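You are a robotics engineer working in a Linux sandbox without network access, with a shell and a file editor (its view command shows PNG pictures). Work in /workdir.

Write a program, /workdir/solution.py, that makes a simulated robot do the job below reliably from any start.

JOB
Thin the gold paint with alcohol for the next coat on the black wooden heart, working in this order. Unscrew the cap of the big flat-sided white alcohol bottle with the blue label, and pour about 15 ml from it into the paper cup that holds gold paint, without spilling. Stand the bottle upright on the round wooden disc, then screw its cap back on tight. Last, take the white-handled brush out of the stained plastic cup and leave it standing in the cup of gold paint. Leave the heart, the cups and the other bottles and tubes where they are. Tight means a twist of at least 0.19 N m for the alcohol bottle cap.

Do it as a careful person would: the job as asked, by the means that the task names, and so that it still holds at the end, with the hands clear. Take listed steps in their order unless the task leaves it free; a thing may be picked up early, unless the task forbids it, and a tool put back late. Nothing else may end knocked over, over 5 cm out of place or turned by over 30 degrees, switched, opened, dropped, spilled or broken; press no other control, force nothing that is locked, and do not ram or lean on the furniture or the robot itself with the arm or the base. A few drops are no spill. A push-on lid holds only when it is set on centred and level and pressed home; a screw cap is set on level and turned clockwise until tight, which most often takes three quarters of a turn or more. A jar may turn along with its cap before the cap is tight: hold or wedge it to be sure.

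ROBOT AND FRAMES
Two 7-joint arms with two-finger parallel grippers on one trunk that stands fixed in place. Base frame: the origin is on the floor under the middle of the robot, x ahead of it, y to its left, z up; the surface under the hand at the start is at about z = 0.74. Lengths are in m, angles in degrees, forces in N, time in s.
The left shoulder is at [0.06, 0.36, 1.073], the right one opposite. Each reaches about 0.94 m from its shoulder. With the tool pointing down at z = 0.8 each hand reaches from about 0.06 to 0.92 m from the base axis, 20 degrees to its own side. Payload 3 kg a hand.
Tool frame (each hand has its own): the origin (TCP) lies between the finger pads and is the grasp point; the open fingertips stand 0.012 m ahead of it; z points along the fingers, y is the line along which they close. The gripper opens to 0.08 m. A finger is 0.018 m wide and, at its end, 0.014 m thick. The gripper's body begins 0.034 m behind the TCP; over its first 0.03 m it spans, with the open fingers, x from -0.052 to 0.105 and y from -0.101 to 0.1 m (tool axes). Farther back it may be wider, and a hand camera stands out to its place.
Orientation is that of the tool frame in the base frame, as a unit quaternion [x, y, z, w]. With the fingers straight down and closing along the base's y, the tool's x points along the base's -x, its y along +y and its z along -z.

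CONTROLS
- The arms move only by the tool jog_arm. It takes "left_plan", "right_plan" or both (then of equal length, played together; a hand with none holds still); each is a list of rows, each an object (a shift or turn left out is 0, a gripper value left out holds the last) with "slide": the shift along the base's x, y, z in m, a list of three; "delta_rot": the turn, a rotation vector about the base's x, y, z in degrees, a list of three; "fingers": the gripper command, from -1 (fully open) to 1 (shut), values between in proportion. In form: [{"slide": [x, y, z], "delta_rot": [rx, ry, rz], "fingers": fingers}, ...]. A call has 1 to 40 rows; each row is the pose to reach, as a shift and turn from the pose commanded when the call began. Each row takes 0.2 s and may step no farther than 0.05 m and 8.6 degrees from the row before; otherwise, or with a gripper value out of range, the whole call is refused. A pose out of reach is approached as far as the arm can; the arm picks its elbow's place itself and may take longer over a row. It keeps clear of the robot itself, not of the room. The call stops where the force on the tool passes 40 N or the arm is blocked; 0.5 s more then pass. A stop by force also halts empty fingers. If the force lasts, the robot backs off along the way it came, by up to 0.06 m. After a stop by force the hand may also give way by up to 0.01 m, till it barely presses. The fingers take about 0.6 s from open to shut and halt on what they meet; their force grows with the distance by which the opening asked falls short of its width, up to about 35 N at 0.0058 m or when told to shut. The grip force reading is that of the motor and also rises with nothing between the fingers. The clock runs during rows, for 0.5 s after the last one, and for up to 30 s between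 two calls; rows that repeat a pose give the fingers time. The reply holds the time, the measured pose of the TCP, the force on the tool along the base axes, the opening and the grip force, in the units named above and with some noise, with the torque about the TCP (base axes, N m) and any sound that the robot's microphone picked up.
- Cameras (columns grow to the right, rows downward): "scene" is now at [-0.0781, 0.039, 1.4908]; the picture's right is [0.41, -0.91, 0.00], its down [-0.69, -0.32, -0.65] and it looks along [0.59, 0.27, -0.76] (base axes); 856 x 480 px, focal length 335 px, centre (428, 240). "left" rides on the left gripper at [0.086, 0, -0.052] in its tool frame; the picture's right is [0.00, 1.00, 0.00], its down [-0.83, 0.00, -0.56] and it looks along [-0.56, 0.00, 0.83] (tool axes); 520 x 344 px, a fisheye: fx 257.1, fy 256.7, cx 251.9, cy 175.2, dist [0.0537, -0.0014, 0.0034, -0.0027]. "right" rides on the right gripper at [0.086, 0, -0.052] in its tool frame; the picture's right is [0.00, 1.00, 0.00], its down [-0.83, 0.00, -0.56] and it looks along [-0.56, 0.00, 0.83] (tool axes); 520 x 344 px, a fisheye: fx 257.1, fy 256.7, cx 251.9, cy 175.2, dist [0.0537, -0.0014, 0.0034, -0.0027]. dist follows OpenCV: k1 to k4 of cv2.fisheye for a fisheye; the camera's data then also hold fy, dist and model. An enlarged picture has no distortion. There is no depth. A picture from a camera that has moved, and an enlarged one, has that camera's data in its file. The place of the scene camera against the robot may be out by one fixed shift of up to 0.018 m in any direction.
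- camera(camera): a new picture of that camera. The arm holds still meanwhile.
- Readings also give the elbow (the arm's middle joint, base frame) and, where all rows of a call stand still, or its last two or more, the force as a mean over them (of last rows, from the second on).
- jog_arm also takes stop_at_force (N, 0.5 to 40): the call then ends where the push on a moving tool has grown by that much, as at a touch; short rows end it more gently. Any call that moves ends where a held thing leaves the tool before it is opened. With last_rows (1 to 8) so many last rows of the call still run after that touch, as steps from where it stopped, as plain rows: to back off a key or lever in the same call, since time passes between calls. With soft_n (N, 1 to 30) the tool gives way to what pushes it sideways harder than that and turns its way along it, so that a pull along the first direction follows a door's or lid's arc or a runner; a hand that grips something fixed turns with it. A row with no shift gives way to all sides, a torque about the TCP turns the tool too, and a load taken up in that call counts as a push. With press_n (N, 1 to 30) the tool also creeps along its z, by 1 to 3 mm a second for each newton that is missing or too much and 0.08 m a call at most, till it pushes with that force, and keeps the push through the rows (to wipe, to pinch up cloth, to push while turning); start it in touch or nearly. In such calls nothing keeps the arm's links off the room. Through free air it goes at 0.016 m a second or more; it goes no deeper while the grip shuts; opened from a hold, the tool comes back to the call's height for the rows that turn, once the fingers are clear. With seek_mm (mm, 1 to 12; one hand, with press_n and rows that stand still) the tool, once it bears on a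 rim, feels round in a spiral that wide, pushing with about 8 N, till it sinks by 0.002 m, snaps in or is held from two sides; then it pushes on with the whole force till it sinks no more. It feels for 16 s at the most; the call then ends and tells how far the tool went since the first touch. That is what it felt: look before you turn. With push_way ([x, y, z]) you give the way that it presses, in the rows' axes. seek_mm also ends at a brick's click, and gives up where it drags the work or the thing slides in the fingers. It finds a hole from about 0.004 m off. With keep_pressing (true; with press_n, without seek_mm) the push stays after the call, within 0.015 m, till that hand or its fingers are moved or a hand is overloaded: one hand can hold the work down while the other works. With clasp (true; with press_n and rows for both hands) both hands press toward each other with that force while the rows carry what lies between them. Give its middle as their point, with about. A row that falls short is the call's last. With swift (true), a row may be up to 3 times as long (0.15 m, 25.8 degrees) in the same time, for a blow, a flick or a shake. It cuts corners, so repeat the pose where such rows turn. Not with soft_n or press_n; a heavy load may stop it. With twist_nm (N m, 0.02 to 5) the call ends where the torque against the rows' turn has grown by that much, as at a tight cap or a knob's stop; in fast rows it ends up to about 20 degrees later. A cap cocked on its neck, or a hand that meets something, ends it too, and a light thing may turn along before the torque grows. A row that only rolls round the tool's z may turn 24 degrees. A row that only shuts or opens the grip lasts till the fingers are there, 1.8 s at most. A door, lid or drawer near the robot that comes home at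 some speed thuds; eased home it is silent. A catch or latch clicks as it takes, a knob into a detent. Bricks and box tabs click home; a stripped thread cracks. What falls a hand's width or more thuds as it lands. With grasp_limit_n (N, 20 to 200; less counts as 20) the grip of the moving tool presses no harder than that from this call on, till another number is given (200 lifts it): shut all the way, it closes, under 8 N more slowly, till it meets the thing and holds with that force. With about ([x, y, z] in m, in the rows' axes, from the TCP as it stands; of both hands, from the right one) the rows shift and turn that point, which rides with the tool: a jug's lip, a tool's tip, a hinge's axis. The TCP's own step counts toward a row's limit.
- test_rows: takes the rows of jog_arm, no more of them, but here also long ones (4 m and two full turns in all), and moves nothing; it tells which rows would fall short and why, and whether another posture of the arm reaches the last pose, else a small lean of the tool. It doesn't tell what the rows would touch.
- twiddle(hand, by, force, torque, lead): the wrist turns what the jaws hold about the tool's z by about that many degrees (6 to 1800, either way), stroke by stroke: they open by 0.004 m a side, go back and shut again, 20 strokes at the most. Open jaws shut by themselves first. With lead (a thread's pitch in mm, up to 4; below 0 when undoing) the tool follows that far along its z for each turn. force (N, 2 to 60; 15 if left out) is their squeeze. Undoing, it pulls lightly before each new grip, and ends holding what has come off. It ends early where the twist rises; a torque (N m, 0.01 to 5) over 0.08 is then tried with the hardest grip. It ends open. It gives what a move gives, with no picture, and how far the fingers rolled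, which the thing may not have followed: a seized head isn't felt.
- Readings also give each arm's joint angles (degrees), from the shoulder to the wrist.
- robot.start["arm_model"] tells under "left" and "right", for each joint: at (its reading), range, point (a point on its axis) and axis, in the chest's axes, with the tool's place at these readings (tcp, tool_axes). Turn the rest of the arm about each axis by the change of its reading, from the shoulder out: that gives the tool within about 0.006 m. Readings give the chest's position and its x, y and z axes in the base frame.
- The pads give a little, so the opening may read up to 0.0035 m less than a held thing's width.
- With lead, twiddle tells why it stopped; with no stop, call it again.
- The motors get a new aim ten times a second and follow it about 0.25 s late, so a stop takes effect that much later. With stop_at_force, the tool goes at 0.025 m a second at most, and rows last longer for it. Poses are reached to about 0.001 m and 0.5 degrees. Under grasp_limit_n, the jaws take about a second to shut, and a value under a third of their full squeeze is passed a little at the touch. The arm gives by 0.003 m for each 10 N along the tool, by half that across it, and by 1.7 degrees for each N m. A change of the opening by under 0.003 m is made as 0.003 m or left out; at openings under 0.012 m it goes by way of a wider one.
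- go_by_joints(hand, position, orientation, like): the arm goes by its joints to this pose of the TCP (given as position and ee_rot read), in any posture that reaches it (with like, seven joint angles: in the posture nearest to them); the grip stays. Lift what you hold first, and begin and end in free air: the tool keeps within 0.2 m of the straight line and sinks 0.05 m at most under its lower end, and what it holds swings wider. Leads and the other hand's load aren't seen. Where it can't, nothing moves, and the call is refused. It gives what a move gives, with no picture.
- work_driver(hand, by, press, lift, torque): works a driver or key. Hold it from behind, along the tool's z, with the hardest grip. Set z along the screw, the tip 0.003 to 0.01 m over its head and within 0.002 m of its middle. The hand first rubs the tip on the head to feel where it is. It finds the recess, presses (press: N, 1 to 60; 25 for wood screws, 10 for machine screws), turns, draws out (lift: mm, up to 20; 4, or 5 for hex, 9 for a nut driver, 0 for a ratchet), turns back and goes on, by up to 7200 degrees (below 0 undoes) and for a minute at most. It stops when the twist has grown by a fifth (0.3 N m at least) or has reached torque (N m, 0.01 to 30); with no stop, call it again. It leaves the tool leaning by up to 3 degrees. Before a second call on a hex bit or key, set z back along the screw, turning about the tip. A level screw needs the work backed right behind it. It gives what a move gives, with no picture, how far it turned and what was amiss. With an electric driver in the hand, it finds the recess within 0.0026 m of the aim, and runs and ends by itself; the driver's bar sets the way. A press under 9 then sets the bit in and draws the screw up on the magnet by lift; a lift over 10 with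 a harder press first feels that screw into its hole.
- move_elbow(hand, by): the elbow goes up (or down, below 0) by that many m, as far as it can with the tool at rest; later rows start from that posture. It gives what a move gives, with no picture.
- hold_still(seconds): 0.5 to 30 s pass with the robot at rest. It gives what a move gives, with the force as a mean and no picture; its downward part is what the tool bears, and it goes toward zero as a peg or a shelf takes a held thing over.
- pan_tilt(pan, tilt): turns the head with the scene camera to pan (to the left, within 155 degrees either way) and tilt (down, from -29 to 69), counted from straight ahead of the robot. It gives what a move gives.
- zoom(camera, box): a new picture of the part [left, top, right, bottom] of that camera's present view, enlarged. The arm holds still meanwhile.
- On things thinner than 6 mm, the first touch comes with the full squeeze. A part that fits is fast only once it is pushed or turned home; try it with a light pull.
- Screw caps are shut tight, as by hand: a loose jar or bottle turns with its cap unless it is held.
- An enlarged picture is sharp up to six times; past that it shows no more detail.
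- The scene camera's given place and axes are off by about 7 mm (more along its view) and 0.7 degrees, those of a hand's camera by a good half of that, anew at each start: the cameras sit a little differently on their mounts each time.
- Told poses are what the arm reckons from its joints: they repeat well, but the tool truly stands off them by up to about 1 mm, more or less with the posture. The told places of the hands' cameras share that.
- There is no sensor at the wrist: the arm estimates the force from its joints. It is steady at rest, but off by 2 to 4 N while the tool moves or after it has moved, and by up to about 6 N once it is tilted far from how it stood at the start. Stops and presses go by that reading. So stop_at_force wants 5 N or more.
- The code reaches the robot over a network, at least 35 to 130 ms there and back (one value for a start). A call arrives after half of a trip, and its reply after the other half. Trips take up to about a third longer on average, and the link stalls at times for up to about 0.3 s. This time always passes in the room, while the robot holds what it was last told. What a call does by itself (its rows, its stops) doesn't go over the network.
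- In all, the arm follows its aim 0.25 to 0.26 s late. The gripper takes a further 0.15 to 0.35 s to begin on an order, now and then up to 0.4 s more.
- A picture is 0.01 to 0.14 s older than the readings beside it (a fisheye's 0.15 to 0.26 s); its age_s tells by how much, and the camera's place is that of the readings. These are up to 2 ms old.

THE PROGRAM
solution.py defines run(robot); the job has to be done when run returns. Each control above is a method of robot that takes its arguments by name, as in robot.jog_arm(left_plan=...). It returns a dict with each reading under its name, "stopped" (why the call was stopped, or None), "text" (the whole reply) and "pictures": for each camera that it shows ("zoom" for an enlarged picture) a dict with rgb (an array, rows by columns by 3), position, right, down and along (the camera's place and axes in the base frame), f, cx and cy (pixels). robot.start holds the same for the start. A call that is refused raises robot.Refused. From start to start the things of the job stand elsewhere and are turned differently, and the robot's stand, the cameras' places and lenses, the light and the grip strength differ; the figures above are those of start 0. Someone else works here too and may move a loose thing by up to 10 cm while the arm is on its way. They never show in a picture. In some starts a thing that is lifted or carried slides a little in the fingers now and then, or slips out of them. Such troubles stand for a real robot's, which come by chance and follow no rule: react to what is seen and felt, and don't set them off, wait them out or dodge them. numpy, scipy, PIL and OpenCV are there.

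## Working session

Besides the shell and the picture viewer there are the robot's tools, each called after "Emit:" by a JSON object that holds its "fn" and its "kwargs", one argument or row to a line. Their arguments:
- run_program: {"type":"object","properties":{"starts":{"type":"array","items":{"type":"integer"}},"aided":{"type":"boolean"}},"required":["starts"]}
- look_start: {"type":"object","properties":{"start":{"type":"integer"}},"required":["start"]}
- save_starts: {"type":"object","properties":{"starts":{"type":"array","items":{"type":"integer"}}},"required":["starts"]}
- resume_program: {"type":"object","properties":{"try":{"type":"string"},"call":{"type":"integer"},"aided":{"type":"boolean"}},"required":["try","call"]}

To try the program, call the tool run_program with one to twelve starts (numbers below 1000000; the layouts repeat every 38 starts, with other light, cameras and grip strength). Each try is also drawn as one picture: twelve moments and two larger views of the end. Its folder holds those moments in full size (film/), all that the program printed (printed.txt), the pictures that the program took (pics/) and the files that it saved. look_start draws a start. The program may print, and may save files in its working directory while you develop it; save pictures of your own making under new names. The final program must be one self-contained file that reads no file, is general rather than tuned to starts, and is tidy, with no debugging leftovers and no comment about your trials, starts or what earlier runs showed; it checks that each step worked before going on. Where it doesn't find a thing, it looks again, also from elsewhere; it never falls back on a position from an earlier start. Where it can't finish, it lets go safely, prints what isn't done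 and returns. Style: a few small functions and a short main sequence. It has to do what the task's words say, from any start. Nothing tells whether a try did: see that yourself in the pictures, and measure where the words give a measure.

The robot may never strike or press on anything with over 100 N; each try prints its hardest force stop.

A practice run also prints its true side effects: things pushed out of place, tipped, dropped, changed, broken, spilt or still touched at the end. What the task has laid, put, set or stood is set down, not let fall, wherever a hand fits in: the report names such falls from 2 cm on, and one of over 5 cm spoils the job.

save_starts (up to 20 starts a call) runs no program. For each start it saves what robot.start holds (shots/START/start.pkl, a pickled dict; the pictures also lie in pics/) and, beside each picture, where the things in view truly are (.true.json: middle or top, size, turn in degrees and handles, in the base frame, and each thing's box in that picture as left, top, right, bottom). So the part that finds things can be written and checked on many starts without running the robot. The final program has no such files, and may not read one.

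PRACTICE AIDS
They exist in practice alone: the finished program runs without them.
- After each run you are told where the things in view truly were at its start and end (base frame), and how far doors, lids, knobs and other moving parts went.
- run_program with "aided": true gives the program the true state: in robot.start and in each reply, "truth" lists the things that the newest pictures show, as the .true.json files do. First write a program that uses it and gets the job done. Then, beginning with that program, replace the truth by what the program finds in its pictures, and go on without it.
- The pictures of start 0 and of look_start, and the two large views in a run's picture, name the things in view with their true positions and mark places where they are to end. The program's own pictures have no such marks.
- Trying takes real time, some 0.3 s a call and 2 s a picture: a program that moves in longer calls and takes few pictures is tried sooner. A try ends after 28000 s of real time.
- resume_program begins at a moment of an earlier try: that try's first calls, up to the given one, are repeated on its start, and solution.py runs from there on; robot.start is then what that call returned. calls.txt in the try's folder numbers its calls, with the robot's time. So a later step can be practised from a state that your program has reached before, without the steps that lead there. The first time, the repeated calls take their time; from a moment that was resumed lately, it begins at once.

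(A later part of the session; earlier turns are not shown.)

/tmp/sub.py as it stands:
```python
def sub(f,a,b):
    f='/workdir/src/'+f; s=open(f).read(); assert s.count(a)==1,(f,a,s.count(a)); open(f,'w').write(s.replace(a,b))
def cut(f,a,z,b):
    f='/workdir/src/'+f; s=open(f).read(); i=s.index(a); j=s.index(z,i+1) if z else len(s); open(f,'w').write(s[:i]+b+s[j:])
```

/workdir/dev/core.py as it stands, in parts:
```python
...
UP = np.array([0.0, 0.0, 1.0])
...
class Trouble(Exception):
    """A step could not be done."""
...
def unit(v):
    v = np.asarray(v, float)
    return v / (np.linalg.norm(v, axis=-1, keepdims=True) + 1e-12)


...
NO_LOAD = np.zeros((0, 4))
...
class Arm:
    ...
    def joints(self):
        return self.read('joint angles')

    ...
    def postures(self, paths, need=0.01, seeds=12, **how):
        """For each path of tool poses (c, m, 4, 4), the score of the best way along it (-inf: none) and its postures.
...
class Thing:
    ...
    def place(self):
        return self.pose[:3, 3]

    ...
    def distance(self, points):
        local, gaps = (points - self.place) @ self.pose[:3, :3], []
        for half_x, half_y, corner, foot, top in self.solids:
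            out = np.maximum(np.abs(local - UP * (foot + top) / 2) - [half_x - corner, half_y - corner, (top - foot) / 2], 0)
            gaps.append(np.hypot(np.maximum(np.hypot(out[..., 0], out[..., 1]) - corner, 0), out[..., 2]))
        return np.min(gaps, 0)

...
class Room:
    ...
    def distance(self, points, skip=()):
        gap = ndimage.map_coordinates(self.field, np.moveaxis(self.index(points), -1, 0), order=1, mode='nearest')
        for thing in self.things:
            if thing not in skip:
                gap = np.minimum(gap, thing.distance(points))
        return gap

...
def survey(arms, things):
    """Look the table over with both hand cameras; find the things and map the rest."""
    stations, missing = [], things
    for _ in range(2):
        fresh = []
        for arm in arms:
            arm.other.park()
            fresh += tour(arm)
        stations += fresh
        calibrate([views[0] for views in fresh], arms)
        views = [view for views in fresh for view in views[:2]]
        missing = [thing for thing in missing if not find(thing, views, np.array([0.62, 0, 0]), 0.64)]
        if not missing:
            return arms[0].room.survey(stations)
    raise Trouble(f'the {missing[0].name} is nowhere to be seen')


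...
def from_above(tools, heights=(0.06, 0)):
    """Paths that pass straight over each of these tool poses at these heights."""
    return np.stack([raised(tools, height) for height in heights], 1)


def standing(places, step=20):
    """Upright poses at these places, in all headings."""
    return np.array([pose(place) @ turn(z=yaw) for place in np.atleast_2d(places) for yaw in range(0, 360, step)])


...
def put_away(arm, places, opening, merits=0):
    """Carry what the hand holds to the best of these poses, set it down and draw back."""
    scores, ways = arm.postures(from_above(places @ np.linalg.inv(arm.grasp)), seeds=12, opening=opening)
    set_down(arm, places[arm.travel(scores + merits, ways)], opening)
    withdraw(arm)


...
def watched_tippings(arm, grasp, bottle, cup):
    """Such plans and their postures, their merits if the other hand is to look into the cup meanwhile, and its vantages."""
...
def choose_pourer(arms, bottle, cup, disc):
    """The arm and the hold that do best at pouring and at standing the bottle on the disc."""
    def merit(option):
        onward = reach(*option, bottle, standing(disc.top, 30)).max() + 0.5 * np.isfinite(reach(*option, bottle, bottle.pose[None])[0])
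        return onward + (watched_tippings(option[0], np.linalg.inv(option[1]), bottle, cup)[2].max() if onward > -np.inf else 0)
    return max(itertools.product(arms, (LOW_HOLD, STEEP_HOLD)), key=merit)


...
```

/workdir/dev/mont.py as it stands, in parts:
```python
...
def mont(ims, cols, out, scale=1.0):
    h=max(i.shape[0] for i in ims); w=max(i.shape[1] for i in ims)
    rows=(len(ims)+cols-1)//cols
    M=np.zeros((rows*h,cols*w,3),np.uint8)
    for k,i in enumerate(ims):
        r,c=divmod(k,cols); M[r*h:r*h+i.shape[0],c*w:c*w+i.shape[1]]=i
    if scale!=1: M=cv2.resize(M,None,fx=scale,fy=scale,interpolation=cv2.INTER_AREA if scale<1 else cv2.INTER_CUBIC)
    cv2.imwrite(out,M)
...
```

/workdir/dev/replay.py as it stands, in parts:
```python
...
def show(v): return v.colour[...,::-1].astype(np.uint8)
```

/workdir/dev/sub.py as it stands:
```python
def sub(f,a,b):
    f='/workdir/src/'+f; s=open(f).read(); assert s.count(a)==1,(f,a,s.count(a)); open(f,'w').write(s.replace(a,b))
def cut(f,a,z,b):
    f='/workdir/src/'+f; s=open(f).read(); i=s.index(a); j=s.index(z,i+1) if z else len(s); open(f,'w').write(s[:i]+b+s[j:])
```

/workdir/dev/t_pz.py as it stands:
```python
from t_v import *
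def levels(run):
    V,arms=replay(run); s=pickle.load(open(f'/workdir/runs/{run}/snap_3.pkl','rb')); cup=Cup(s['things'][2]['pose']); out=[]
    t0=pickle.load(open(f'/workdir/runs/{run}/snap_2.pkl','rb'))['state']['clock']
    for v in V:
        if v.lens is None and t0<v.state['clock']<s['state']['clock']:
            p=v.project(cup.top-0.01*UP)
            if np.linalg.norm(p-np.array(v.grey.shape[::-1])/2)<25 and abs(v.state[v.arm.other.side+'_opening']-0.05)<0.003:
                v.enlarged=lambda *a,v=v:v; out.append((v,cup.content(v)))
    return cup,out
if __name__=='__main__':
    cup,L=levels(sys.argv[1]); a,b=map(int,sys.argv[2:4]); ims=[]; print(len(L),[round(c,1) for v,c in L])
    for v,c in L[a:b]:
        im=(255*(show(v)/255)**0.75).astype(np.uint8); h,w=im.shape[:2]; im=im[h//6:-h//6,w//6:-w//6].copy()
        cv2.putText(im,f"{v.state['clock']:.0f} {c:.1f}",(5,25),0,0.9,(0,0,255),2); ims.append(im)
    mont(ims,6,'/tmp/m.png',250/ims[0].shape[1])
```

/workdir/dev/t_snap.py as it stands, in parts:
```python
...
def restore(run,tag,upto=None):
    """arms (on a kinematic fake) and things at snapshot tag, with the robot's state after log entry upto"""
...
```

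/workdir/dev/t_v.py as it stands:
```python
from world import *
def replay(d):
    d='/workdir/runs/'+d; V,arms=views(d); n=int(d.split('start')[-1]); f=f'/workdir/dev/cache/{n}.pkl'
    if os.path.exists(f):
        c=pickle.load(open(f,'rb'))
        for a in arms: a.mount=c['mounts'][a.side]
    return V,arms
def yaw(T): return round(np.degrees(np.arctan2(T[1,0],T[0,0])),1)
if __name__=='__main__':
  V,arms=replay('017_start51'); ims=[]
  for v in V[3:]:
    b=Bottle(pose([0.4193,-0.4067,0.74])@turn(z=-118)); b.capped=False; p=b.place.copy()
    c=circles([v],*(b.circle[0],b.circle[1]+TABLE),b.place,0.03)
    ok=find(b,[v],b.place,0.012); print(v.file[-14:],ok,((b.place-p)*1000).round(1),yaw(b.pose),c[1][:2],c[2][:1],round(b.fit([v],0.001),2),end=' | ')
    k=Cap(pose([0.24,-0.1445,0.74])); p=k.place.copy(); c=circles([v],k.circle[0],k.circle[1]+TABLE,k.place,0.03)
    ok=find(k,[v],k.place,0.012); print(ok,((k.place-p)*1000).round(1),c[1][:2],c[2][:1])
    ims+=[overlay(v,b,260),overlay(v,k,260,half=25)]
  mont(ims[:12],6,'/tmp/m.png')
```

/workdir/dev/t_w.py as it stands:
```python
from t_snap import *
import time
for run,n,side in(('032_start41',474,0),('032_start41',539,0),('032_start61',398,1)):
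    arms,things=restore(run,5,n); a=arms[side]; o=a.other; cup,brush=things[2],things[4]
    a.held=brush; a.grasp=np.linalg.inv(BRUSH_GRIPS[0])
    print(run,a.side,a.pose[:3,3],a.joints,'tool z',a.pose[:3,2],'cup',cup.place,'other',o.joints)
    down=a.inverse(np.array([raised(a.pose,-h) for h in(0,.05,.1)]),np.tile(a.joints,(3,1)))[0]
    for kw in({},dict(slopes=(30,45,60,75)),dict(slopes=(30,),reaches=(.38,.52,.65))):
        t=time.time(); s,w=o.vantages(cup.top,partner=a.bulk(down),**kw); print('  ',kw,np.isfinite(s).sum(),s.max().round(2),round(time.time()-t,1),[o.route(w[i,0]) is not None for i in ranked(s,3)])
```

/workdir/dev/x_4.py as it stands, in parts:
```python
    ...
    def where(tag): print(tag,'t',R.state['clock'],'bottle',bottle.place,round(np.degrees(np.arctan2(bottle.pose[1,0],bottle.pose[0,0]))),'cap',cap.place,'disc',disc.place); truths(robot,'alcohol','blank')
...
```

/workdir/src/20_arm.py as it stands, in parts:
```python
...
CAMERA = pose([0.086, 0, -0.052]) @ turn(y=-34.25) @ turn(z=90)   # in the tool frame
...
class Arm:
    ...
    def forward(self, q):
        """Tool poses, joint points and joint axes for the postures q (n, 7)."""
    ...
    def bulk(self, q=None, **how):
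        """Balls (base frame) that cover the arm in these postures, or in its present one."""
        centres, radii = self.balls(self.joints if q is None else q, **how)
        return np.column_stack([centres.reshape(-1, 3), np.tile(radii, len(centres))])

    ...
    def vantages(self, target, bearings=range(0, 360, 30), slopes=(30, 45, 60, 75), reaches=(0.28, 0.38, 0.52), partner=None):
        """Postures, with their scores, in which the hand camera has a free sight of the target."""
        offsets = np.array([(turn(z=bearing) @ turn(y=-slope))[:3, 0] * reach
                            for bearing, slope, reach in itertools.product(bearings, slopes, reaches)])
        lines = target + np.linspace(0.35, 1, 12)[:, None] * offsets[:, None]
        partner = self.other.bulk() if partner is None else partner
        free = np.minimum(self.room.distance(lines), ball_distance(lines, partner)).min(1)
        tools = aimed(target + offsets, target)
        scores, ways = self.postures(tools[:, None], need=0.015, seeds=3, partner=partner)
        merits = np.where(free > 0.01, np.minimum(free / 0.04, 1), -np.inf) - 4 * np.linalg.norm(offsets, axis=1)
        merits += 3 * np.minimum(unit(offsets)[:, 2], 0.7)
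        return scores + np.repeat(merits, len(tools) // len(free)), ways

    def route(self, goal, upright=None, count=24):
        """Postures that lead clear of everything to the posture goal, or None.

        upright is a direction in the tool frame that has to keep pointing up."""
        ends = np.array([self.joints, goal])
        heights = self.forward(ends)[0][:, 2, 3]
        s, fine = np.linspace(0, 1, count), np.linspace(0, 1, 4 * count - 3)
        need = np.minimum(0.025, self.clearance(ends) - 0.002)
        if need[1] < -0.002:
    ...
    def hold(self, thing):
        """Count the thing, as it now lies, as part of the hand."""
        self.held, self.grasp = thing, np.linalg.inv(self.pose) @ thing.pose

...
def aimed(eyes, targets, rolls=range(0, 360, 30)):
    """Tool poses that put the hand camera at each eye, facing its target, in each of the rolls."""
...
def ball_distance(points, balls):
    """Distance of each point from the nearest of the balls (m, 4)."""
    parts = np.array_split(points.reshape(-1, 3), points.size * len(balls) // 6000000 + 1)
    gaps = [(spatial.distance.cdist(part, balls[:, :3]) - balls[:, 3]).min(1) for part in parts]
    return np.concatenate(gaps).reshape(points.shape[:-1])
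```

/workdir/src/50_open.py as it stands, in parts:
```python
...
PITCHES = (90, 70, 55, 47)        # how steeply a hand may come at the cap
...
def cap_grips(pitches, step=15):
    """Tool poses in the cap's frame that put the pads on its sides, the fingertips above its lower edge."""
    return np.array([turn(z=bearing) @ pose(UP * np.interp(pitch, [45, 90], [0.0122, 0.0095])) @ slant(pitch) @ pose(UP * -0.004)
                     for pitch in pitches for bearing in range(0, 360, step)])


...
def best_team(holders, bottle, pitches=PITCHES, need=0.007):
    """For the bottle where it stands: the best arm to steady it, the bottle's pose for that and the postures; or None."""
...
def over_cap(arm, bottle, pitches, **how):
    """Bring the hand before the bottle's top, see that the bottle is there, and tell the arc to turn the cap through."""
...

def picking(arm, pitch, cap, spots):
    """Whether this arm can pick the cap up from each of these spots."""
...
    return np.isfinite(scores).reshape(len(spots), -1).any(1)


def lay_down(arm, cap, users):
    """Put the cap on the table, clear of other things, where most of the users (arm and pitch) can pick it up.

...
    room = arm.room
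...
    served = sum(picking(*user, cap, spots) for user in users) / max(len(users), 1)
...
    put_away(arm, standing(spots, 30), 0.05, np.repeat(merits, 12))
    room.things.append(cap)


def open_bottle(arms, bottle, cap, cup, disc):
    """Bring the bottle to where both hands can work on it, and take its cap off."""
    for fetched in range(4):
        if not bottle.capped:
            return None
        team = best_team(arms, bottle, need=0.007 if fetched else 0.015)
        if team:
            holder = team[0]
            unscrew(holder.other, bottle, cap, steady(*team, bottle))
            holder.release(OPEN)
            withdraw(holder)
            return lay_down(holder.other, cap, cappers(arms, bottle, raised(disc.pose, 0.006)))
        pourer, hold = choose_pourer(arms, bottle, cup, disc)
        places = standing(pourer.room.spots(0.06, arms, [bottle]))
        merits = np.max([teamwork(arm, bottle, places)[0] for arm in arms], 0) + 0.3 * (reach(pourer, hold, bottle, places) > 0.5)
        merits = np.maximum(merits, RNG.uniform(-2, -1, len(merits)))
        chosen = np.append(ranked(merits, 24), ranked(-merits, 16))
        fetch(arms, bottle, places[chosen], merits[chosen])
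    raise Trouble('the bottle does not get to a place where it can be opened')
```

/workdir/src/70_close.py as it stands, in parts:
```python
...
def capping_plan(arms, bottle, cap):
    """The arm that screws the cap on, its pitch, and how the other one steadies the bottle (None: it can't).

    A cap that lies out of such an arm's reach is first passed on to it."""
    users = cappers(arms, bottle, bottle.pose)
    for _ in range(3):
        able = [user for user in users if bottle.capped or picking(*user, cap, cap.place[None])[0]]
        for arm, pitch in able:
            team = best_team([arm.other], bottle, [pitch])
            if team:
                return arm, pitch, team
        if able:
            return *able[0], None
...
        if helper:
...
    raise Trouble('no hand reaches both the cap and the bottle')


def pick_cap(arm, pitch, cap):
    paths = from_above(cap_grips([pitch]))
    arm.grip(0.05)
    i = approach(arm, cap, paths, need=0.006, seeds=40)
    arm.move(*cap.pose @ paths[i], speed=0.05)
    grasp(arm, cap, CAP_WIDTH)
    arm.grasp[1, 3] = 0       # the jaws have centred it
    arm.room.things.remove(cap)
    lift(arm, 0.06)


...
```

View /tmp/m.png

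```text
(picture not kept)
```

```bash
cd /workdir; cat > /tmp/e7.py <<'EOF'
import sys; sys.path.insert(0,'/tmp')
from sub import *
cut('50_open.py','def picking(','def open_bottle','''def picking(arm, pitch, cap, spots):
    """Whether this arm can pick the cap up from each of these spots."""
    paths = from_above((standing(spots, 360)[:, None] @ cap_grips([pitch], 15 if pitch < 60 else 30)).reshape(-1, 4, 4))
    scores = arm.postures(paths, 0.008, 4 + 30 // len(spots), skip=[cap], opening=0.05, load=NO_LOAD, partner=arm.other.rest)[0]
    return np.isfinite(scores).reshape(len(spots), -1).any(1)


def lay_down(arm, cap, users):
    """Put the cap on the table, clear of other things, where most of the users (arm and pitch) can pick it up.

    Failing that, it goes where the other arm can take it over."""
    room = arm.room
    spots = np.vstack([room.spots(0.045, [arm], count=70), room.spots(0.045, [arm, arm.other], count=30)])
    served = sum(picking(*user, cap, spots) for user in users) / max(len(users), 1)
    merits = 4 * (served > 0) + served + np.minimum(room.distance(spots + 0.003 * UP), 0.15) / 0.3
    if not any(user is arm for user, _ in users):
        merits += 2 * picking(arm.other, PITCHES[1], cap, spots)
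    put_away(arm, standing(spots, 30), 0.05, np.repeat(merits, 12))
    room.things.append(cap)


''')
cut('70_close.py','    for _ in range(2):\n        able','def pick_cap','''    for _ in range(3):
        able = [user for user in users if bottle.capped or picking(*user, cap, cap.place[None])[0]]
        for arm, pitch in able:
            team = best_team([arm.other], bottle, [pitch])
            if team:
                return arm, pitch, team
        if able:
            return *able[0], None
        helpers = itertools.product([users[0][0], users[0][0].other] if users else [], PITCHES)
        helper = next((helper for helper in helpers if picking(*helper, cap, cap.place[None])[0]), None)
        if helper:
            pick_cap(*helper, cap)
            lay_down(helper[0], cap, users)
    raise Trouble('no hand reaches both the cap and the bottle')


''')
EOF
python3 /tmp/e7.py; dev/build.sh dev/x_run.py; cat > dev/t_far3.py <<'EOF'
from t_snap import *
import t_plan,core,time
core.slid=lambda *a:0
for run in sys.argv[1:]:
  for k in range(2):
    arms,things=restore(run,4); bottle,cap,cup,disc=things[:4]; t=time.time()
    _ld=core.lay_down
    try:
        arm,pitch,team=core.capping_plan(arms,bottle,cap); print(run,arm.side,pitch,bool(team),cap.place,round(time.time()-t),end=' ')
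        core.pick_cap(arm,pitch,cap); arc=core.over_cap(arm,bottle,[pitch]); print('ok',arm.joints.round(),round(time.time()-t))
    except Trouble as e: print('Trouble',e,cap.place)
EOF
export OMP_NUM_THREADS=1; (/tmp/py t_far3.py 032_start74 > /tmp/a.txt 2>&1 &) ; /tmp/py t_far3.py 032_start75; sleep 20; cat /tmp/a.txt
```

```text
1836 solution.py
032_start75 right 47 False [0.744 0.18  0.74 ] 11 ok [  -6.   51.   19.   76.  -10.   13. -189.] 13
032_start75 right 47 False [ 0.714 -0.222  0.74 ] 20 ok [  -6.   51.   19.   76.  -11.   13. -188.] 21
032_start74 right 55 False [ 0.444 -0.24   0.74 ] 14 ok [ -20.   51.   29.   74.  -21.   26. -187.] 15
032_start74 right 55 False [ 0.45  -0.222  0.74 ] 14 ok [ -20.   51.   29.   74.  -21.   26. -187.] 15
```

```bash
cd /workdir; cat dev/t_pz2.py; cat dev/t_pz3.py
```

```text
from t_pz import *
ims=[]
for r in sys.argv[1:]:
    cup,L=levels(r)
    for v,c in L[-12:]:
        im=(255*(show(v)/255)**0.75).astype(np.uint8); im=cv2.resize(im,(250,250),interpolation=cv2.INTER_AREA)
        cv2.putText(im,f"{r[-2:]} {v.state['clock']:.0f} {c:.1f}",(5,20),0,0.7,(0,0,255),2); ims.append(im)
mont(ims,6,'/tmp/m.png')
from t_v import *
ims=[]
for run in sys.argv[1:]:
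    V,arms=replay(run); s=pickle.load(open(f'/workdir/runs/{run}/snap_3.pkl','rb')); cup=Cup(s['things'][2]['pose']); print(run,'paint',s['things'][2].get('paint'),end=' ')
    n=0
    for v in V:
        if v.lens is None and v.state['clock']>s['state']['clock']:
            p=v.project(cup.top-0.01*UP)
            if np.linalg.norm(p-np.array(v.grey.shape[::-1])/2)<110 and n<2:
                v.enlarged=lambda *a,v=v:v; c2=copy.deepcopy(cup); c2.fit([v],0.004); c=c2.content(v); n+=1
                sl=np.degrees(np.arcsin(unit(v.eye-cup.top)[2])); print(f"t={v.state['clock']:.0f} slope {sl:.0f} {c:.1f}",end='; ')
                im=(255*(show(v)/255)**0.75).astype(np.uint8); im=cv2.resize(im,(375,375),interpolation=cv2.INTER_AREA)
                cv2.putText(im,f"{run[-2:]} {v.state['clock']:.0f} {c:.1f}",(5,20),0,0.7,(0,0,255),2); ims.append(im)
    print()
mont(ims,4,'/tmp/m.png')
```

```bash
cd /workdir; cat dev/t_pz.py | head -30; cat > dev/t_pz4.py <<'EOF'
from t_pz import *
ims=[]
for r in sys.argv[1:]:
    cup,L=levels(r); print(r,[round(c,1) for v,c in L])
    for v,c in [L[0]]+L[-7:]:
        im=(255*(show(v)/255)**0.75).astype(np.uint8); im=cv2.resize(im[40:-40,40:-40],(190,190),interpolation=cv2.INTER_AREA)
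        cv2.putText(im,f"{r[-2:]} {v.state['clock']:.0f} {c:.1f}",(5,20),0,0.6,(0,0,255),2); ims.append(im)
mont(ims,8,'/tmp/m.png')
EOF
/tmp/py t_pz4.py 032_start75 032_start64 032_start74 032_start47 032_start61 032_start41
```

```text
from t_v import *
def levels(run):
    V,arms=replay(run); s=pickle.load(open(f'/workdir/runs/{run}/snap_3.pkl','rb')); cup=Cup(s['things'][2]['pose']); out=[]
    t0=pickle.load(open(f'/workdir/runs/{run}/snap_2.pkl','rb'))['state']['clock']
    for v in V:
        if v.lens is None and t0<v.state['clock']<s['state']['clock']:
            p=v.project(cup.top-0.01*UP)
            if np.linalg.norm(p-np.array(v.grey.shape[::-1])/2)<25 and abs(v.state[v.arm.other.side+'_opening']-0.05)<0.003:
                v.enlarged=lambda *a,v=v:v; out.append((v,cup.content(v)))
    return cup,out
if __name__=='__main__':
    cup,L=levels(sys.argv[1]); a,b=map(int,sys.argv[2:4]); ims=[]; print(len(L),[round(c,1) for v,c in L])
    for v,c in L[a:b]:
        im=(255*(show(v)/255)**0.75).astype(np.uint8); h,w=im.shape[:2]; im=im[h//6:-h//6,w//6:-w//6].copy()
        cv2.putText(im,f"{v.state['clock']:.0f} {c:.1f}",(5,25),0,0.9,(0,0,255),2); ims.append(im)
    mont(ims,6,'/tmp/m.png',250/ims[0].shape[1])
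032_start75 [np.float64(12.4), np.float64(12.1), np.float64(12.1), np.float64(12.1), np.float64(11.8), np.float64(11.8), np.float64(9.6), np.float64(9.6), np.float64(9.6), np.float64(9.6), np.float64(16.9), np.float64(20.5), np.float64(24.6), np.float64(26.7)]
032_start64 [np.float64(13.7), np.float64(13.7), np.float64(14.0), np.float64(13.7), np.float64(14.0), np.float64(14.0), np.float64(13.7), np.float64(14.0), np.float64(13.7), np.float64(13.7), np.float64(9.3), np.float64(18.2), np.float64(23.6), np.float64(27.4), np.float64(30.0)]
032_start74 [np.float64(13.7), np.float64(13.7), np.float64(13.7), np.float64(13.7), np.float64(13.7), np.float64(12.7), np.float64(12.1), np.float64(11.8), np.float64(14.0), np.float64(20.9), np.float64(28.5), np.float64(30.0)]
032_start47 [np.float64(14.3), np.float64(14.3), np.float64(14.3), np.float64(14.0), np.float64(13.7), np.float64(13.7), np.float64(13.4), np.float64(13.4), np.float64(19.5), np.float64(23.6), np.float64(27.8), np.float64(30.0)]
032_start61 [np.float64(14.0), np.float64(14.0), np.float64(13.7), np.float64(14.0), np.float64(13.7), np.float64(13.7), np.float64(13.7), np.float64(13.7), np.float64(13.4), np.float64(18.5), np.float64(22.2), np.float64(29.2), np.float64(30.0)]
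032_start41 [np.float64(12.1), np.float64(12.1), np.float64(12.1), np.float64(12.4), np.float64(12.1), np.float64(12.4), np.float64(12.1), np.float64(12.1), np.float64(18.2), np.float64(20.5), np.float64(23.9), np.float64(27.1)]
```

View /tmp/m.png

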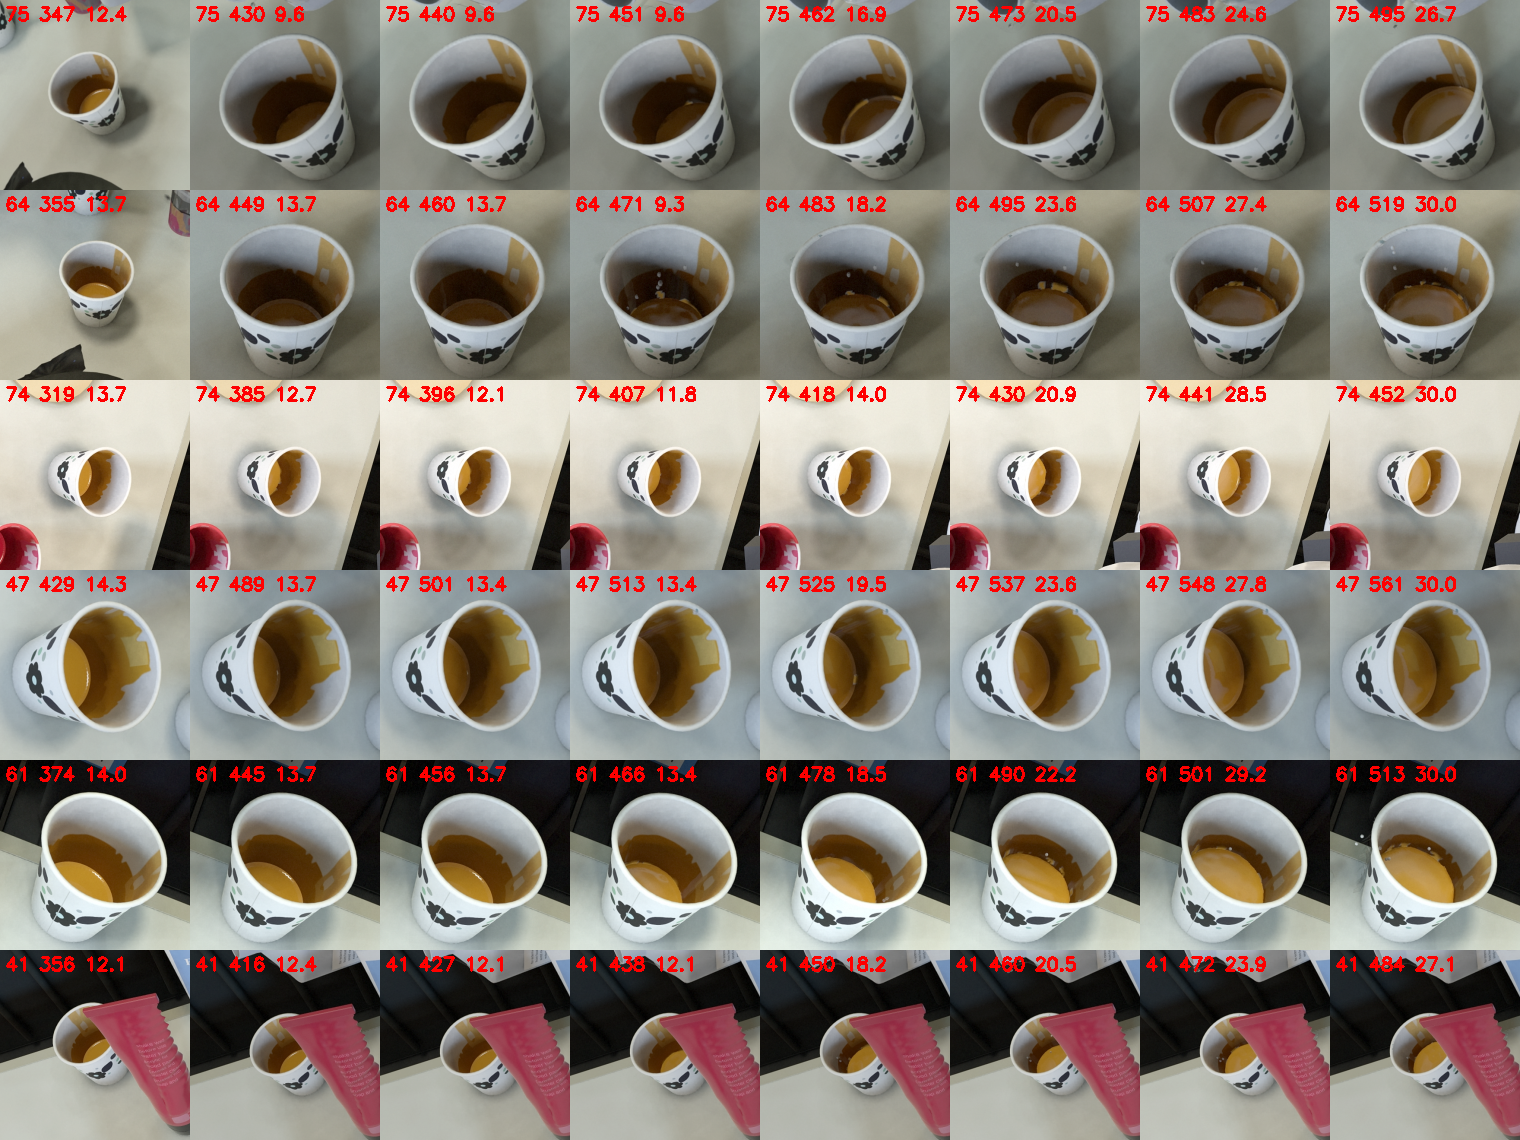

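```bash
cd /workdir; cat > /tmp/e8.py <<'EOF'
import sys; sys.path.insert(0,'/tmp')
from sub import *
sub('20_arm.py','lines = target + np.linspace(0.35, 1, 12)[:, None] * offsets[:, None]','lines = target + np.linspace(0.08 * unit(offsets), offsets, 24, axis=1)')
EOF
python3 /tmp/e8.py; dev/build.sh dev/x_run.py; /tmp/py t_w.py; cat > dev/t_w2.py <<'EOF'
from t_snap import *
import time
arms,things=restore('032_start41',2); bottle,cap,cup,disc=things[:4]
for k in range(2):
    t=time.time(); arm,hold=choose_pourer(arms,bottle,cup,disc); plans,ways,merits,v=watched_tippings(arm,np.linalg.inv(hold),bottle,cup); i=merits.argmax()
    print(arm.side,hold[:3,3],plans[i].round(3),np.isfinite(merits).sum(),v[i][0].max(),(arm.other.forward(v[i][1][v[i][0].argmax()])[0]@CAMERA)[0,:3,3]-cup.top,time.time()-t)
EOF
/tmp/py t_w2.py
```

```text
1836 solution.py
032_start41 right [ 0.7644 -0.4813  0.96  ] [ -2.9  46.8   0.2  64.8 -26.4  84.4  33.9] tool z [-0.2581 -0.4287 -0.8658] cup [ 0.7371 -0.5278  0.74  ] other [-37.4 -38.1  -1.8 132.   -1.   85.9 -38.6]
   {} 6 1.53 1.1 [True, True, True]
   {'slopes': (30, 45, 60, 75)} 6 1.48 1.2 [True, True, True]
   {'slopes': (30,), 'reaches': (0.38, 0.52, 0.65)} 14 1.52 0.4 [True, True, True]
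032_start41 right [ 0.766  -0.4795  0.96  ] [ -2.2  46.8  -0.6  64.9 -26.1  83.8 -26.3] tool z [-0.2495 -0.4331 -0.8661] cup [ 0.7371 -0.5278  0.74  ] other [-39.6 -38.2  -0.3 132.1  -0.2  85.8 -39.9]
   {} 0 -inf 1.1 []
   {'slopes': (30, 45, 60, 75)} 0 -inf 0.9 []
   {'slopes': (30,), 'reaches': (0.38, 0.52, 0.65)} 0 -inf 0.4 []
032_start61 left [0.7739 0.2309 0.9592] [ 16.7  44.8   1.   69.3 -30.1  77.6 -33.1] tool z [ 0.0017  0.5035 -0.864 ] cup [0.7736 0.2854 0.74  ] other [-38.2 -37.8  -1.3 131.8  -0.8  86.2 -39.1]
   {} 1 1.14 1.4 [True]
   {'slopes': (30, 45, 60, 75)} 2 2.11 1.3 [True, True]
   {'slopes': (30,), 'reaches': (0.38, 0.52, 0.65)} 1 0.84 0.5 [True]
right [-0.024  0.     0.084] [20.     0.     0.234  0.21   0.186  0.174  0.154  0.138  0.118  0.102  0.094  0.082  0.066] 5 1.9802545401642655 [-0.0279  0.3189  0.4098] 30.27070641517639
right [-0.024  0.     0.084] [20.     0.     0.234  0.21   0.186  0.174  0.154  0.138  0.118  0.102  0.094  0.082  0.066] 5 2.07705506339373 [-0.0279  0.3189  0.4098] 37.64654731750488
```

```bash
cd /workdir; cat > /tmp/e9.py <<'EOF'
import sys; sys.path.insert(0,'/tmp')
from sub import *
cut('20_arm.py','        lines = target + np.linspace(0.08','    def route','''        lines = target + np.linspace(0.15, 1, 18)[:, None] * offsets[:, None]
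        partner = self.other.bulk() if partner is None else partner
        gaps = self.room.distance(lines)
        free = np.minimum(gaps, ball_distance(lines, partner))[:, 4:].min(1)
        merits = np.minimum(free, 0.04) * 25 + np.minimum(gaps.min(1), 0.02) * 50 + np.minimum(unit(offsets)[:, 2], 0.7) * 3
        merits = np.where(free > 0.01, merits - 4 * np.linalg.norm(offsets, axis=1), -np.inf)
        tools = aimed(target + offsets, target)
        scores, ways = self.postures(tools[:, None], need=0.015, seeds=3, partner=partner)
        return scores + np.repeat(merits, len(tools) // len(merits)), ways

''')
EOF
python3 /tmp/e9.py; dev/build.sh dev/x_run.py; /tmp/py t_w.py | grep -v slopes
```

```text
1837 solution.py
032_start41 right [ 0.7644 -0.4813  0.96  ] [ -2.9  46.8   0.2  64.8 -26.4  84.4  33.9] tool z [-0.2581 -0.4287 -0.8658] cup [ 0.7371 -0.5278  0.74  ] other [-37.4 -38.1  -1.8 132.   -1.   85.9 -38.6]
   {} 19 2.81 1.4 [True, True, True]
032_start41 right [ 0.766  -0.4795  0.96  ] [ -2.2  46.8  -0.6  64.9 -26.1  83.8 -26.3] tool z [-0.2495 -0.4331 -0.8661] cup [ 0.7371 -0.5278  0.74  ] other [-39.6 -38.2  -0.3 132.1  -0.2  85.8 -39.9]
   {} 13 1.99 0.9 [True, True, True]
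032_start61 left [0.7739 0.2309 0.9592] [ 16.7  44.8   1.   69.3 -30.1  77.6 -33.1] tool z [ 0.0017  0.5035 -0.864 ] cup [0.7736 0.2854 0.74  ] other [-38.2 -37.8  -1.3 131.8  -0.8  86.2 -39.1]
   {} 6 2.4 1.4 [True, True, True]
```

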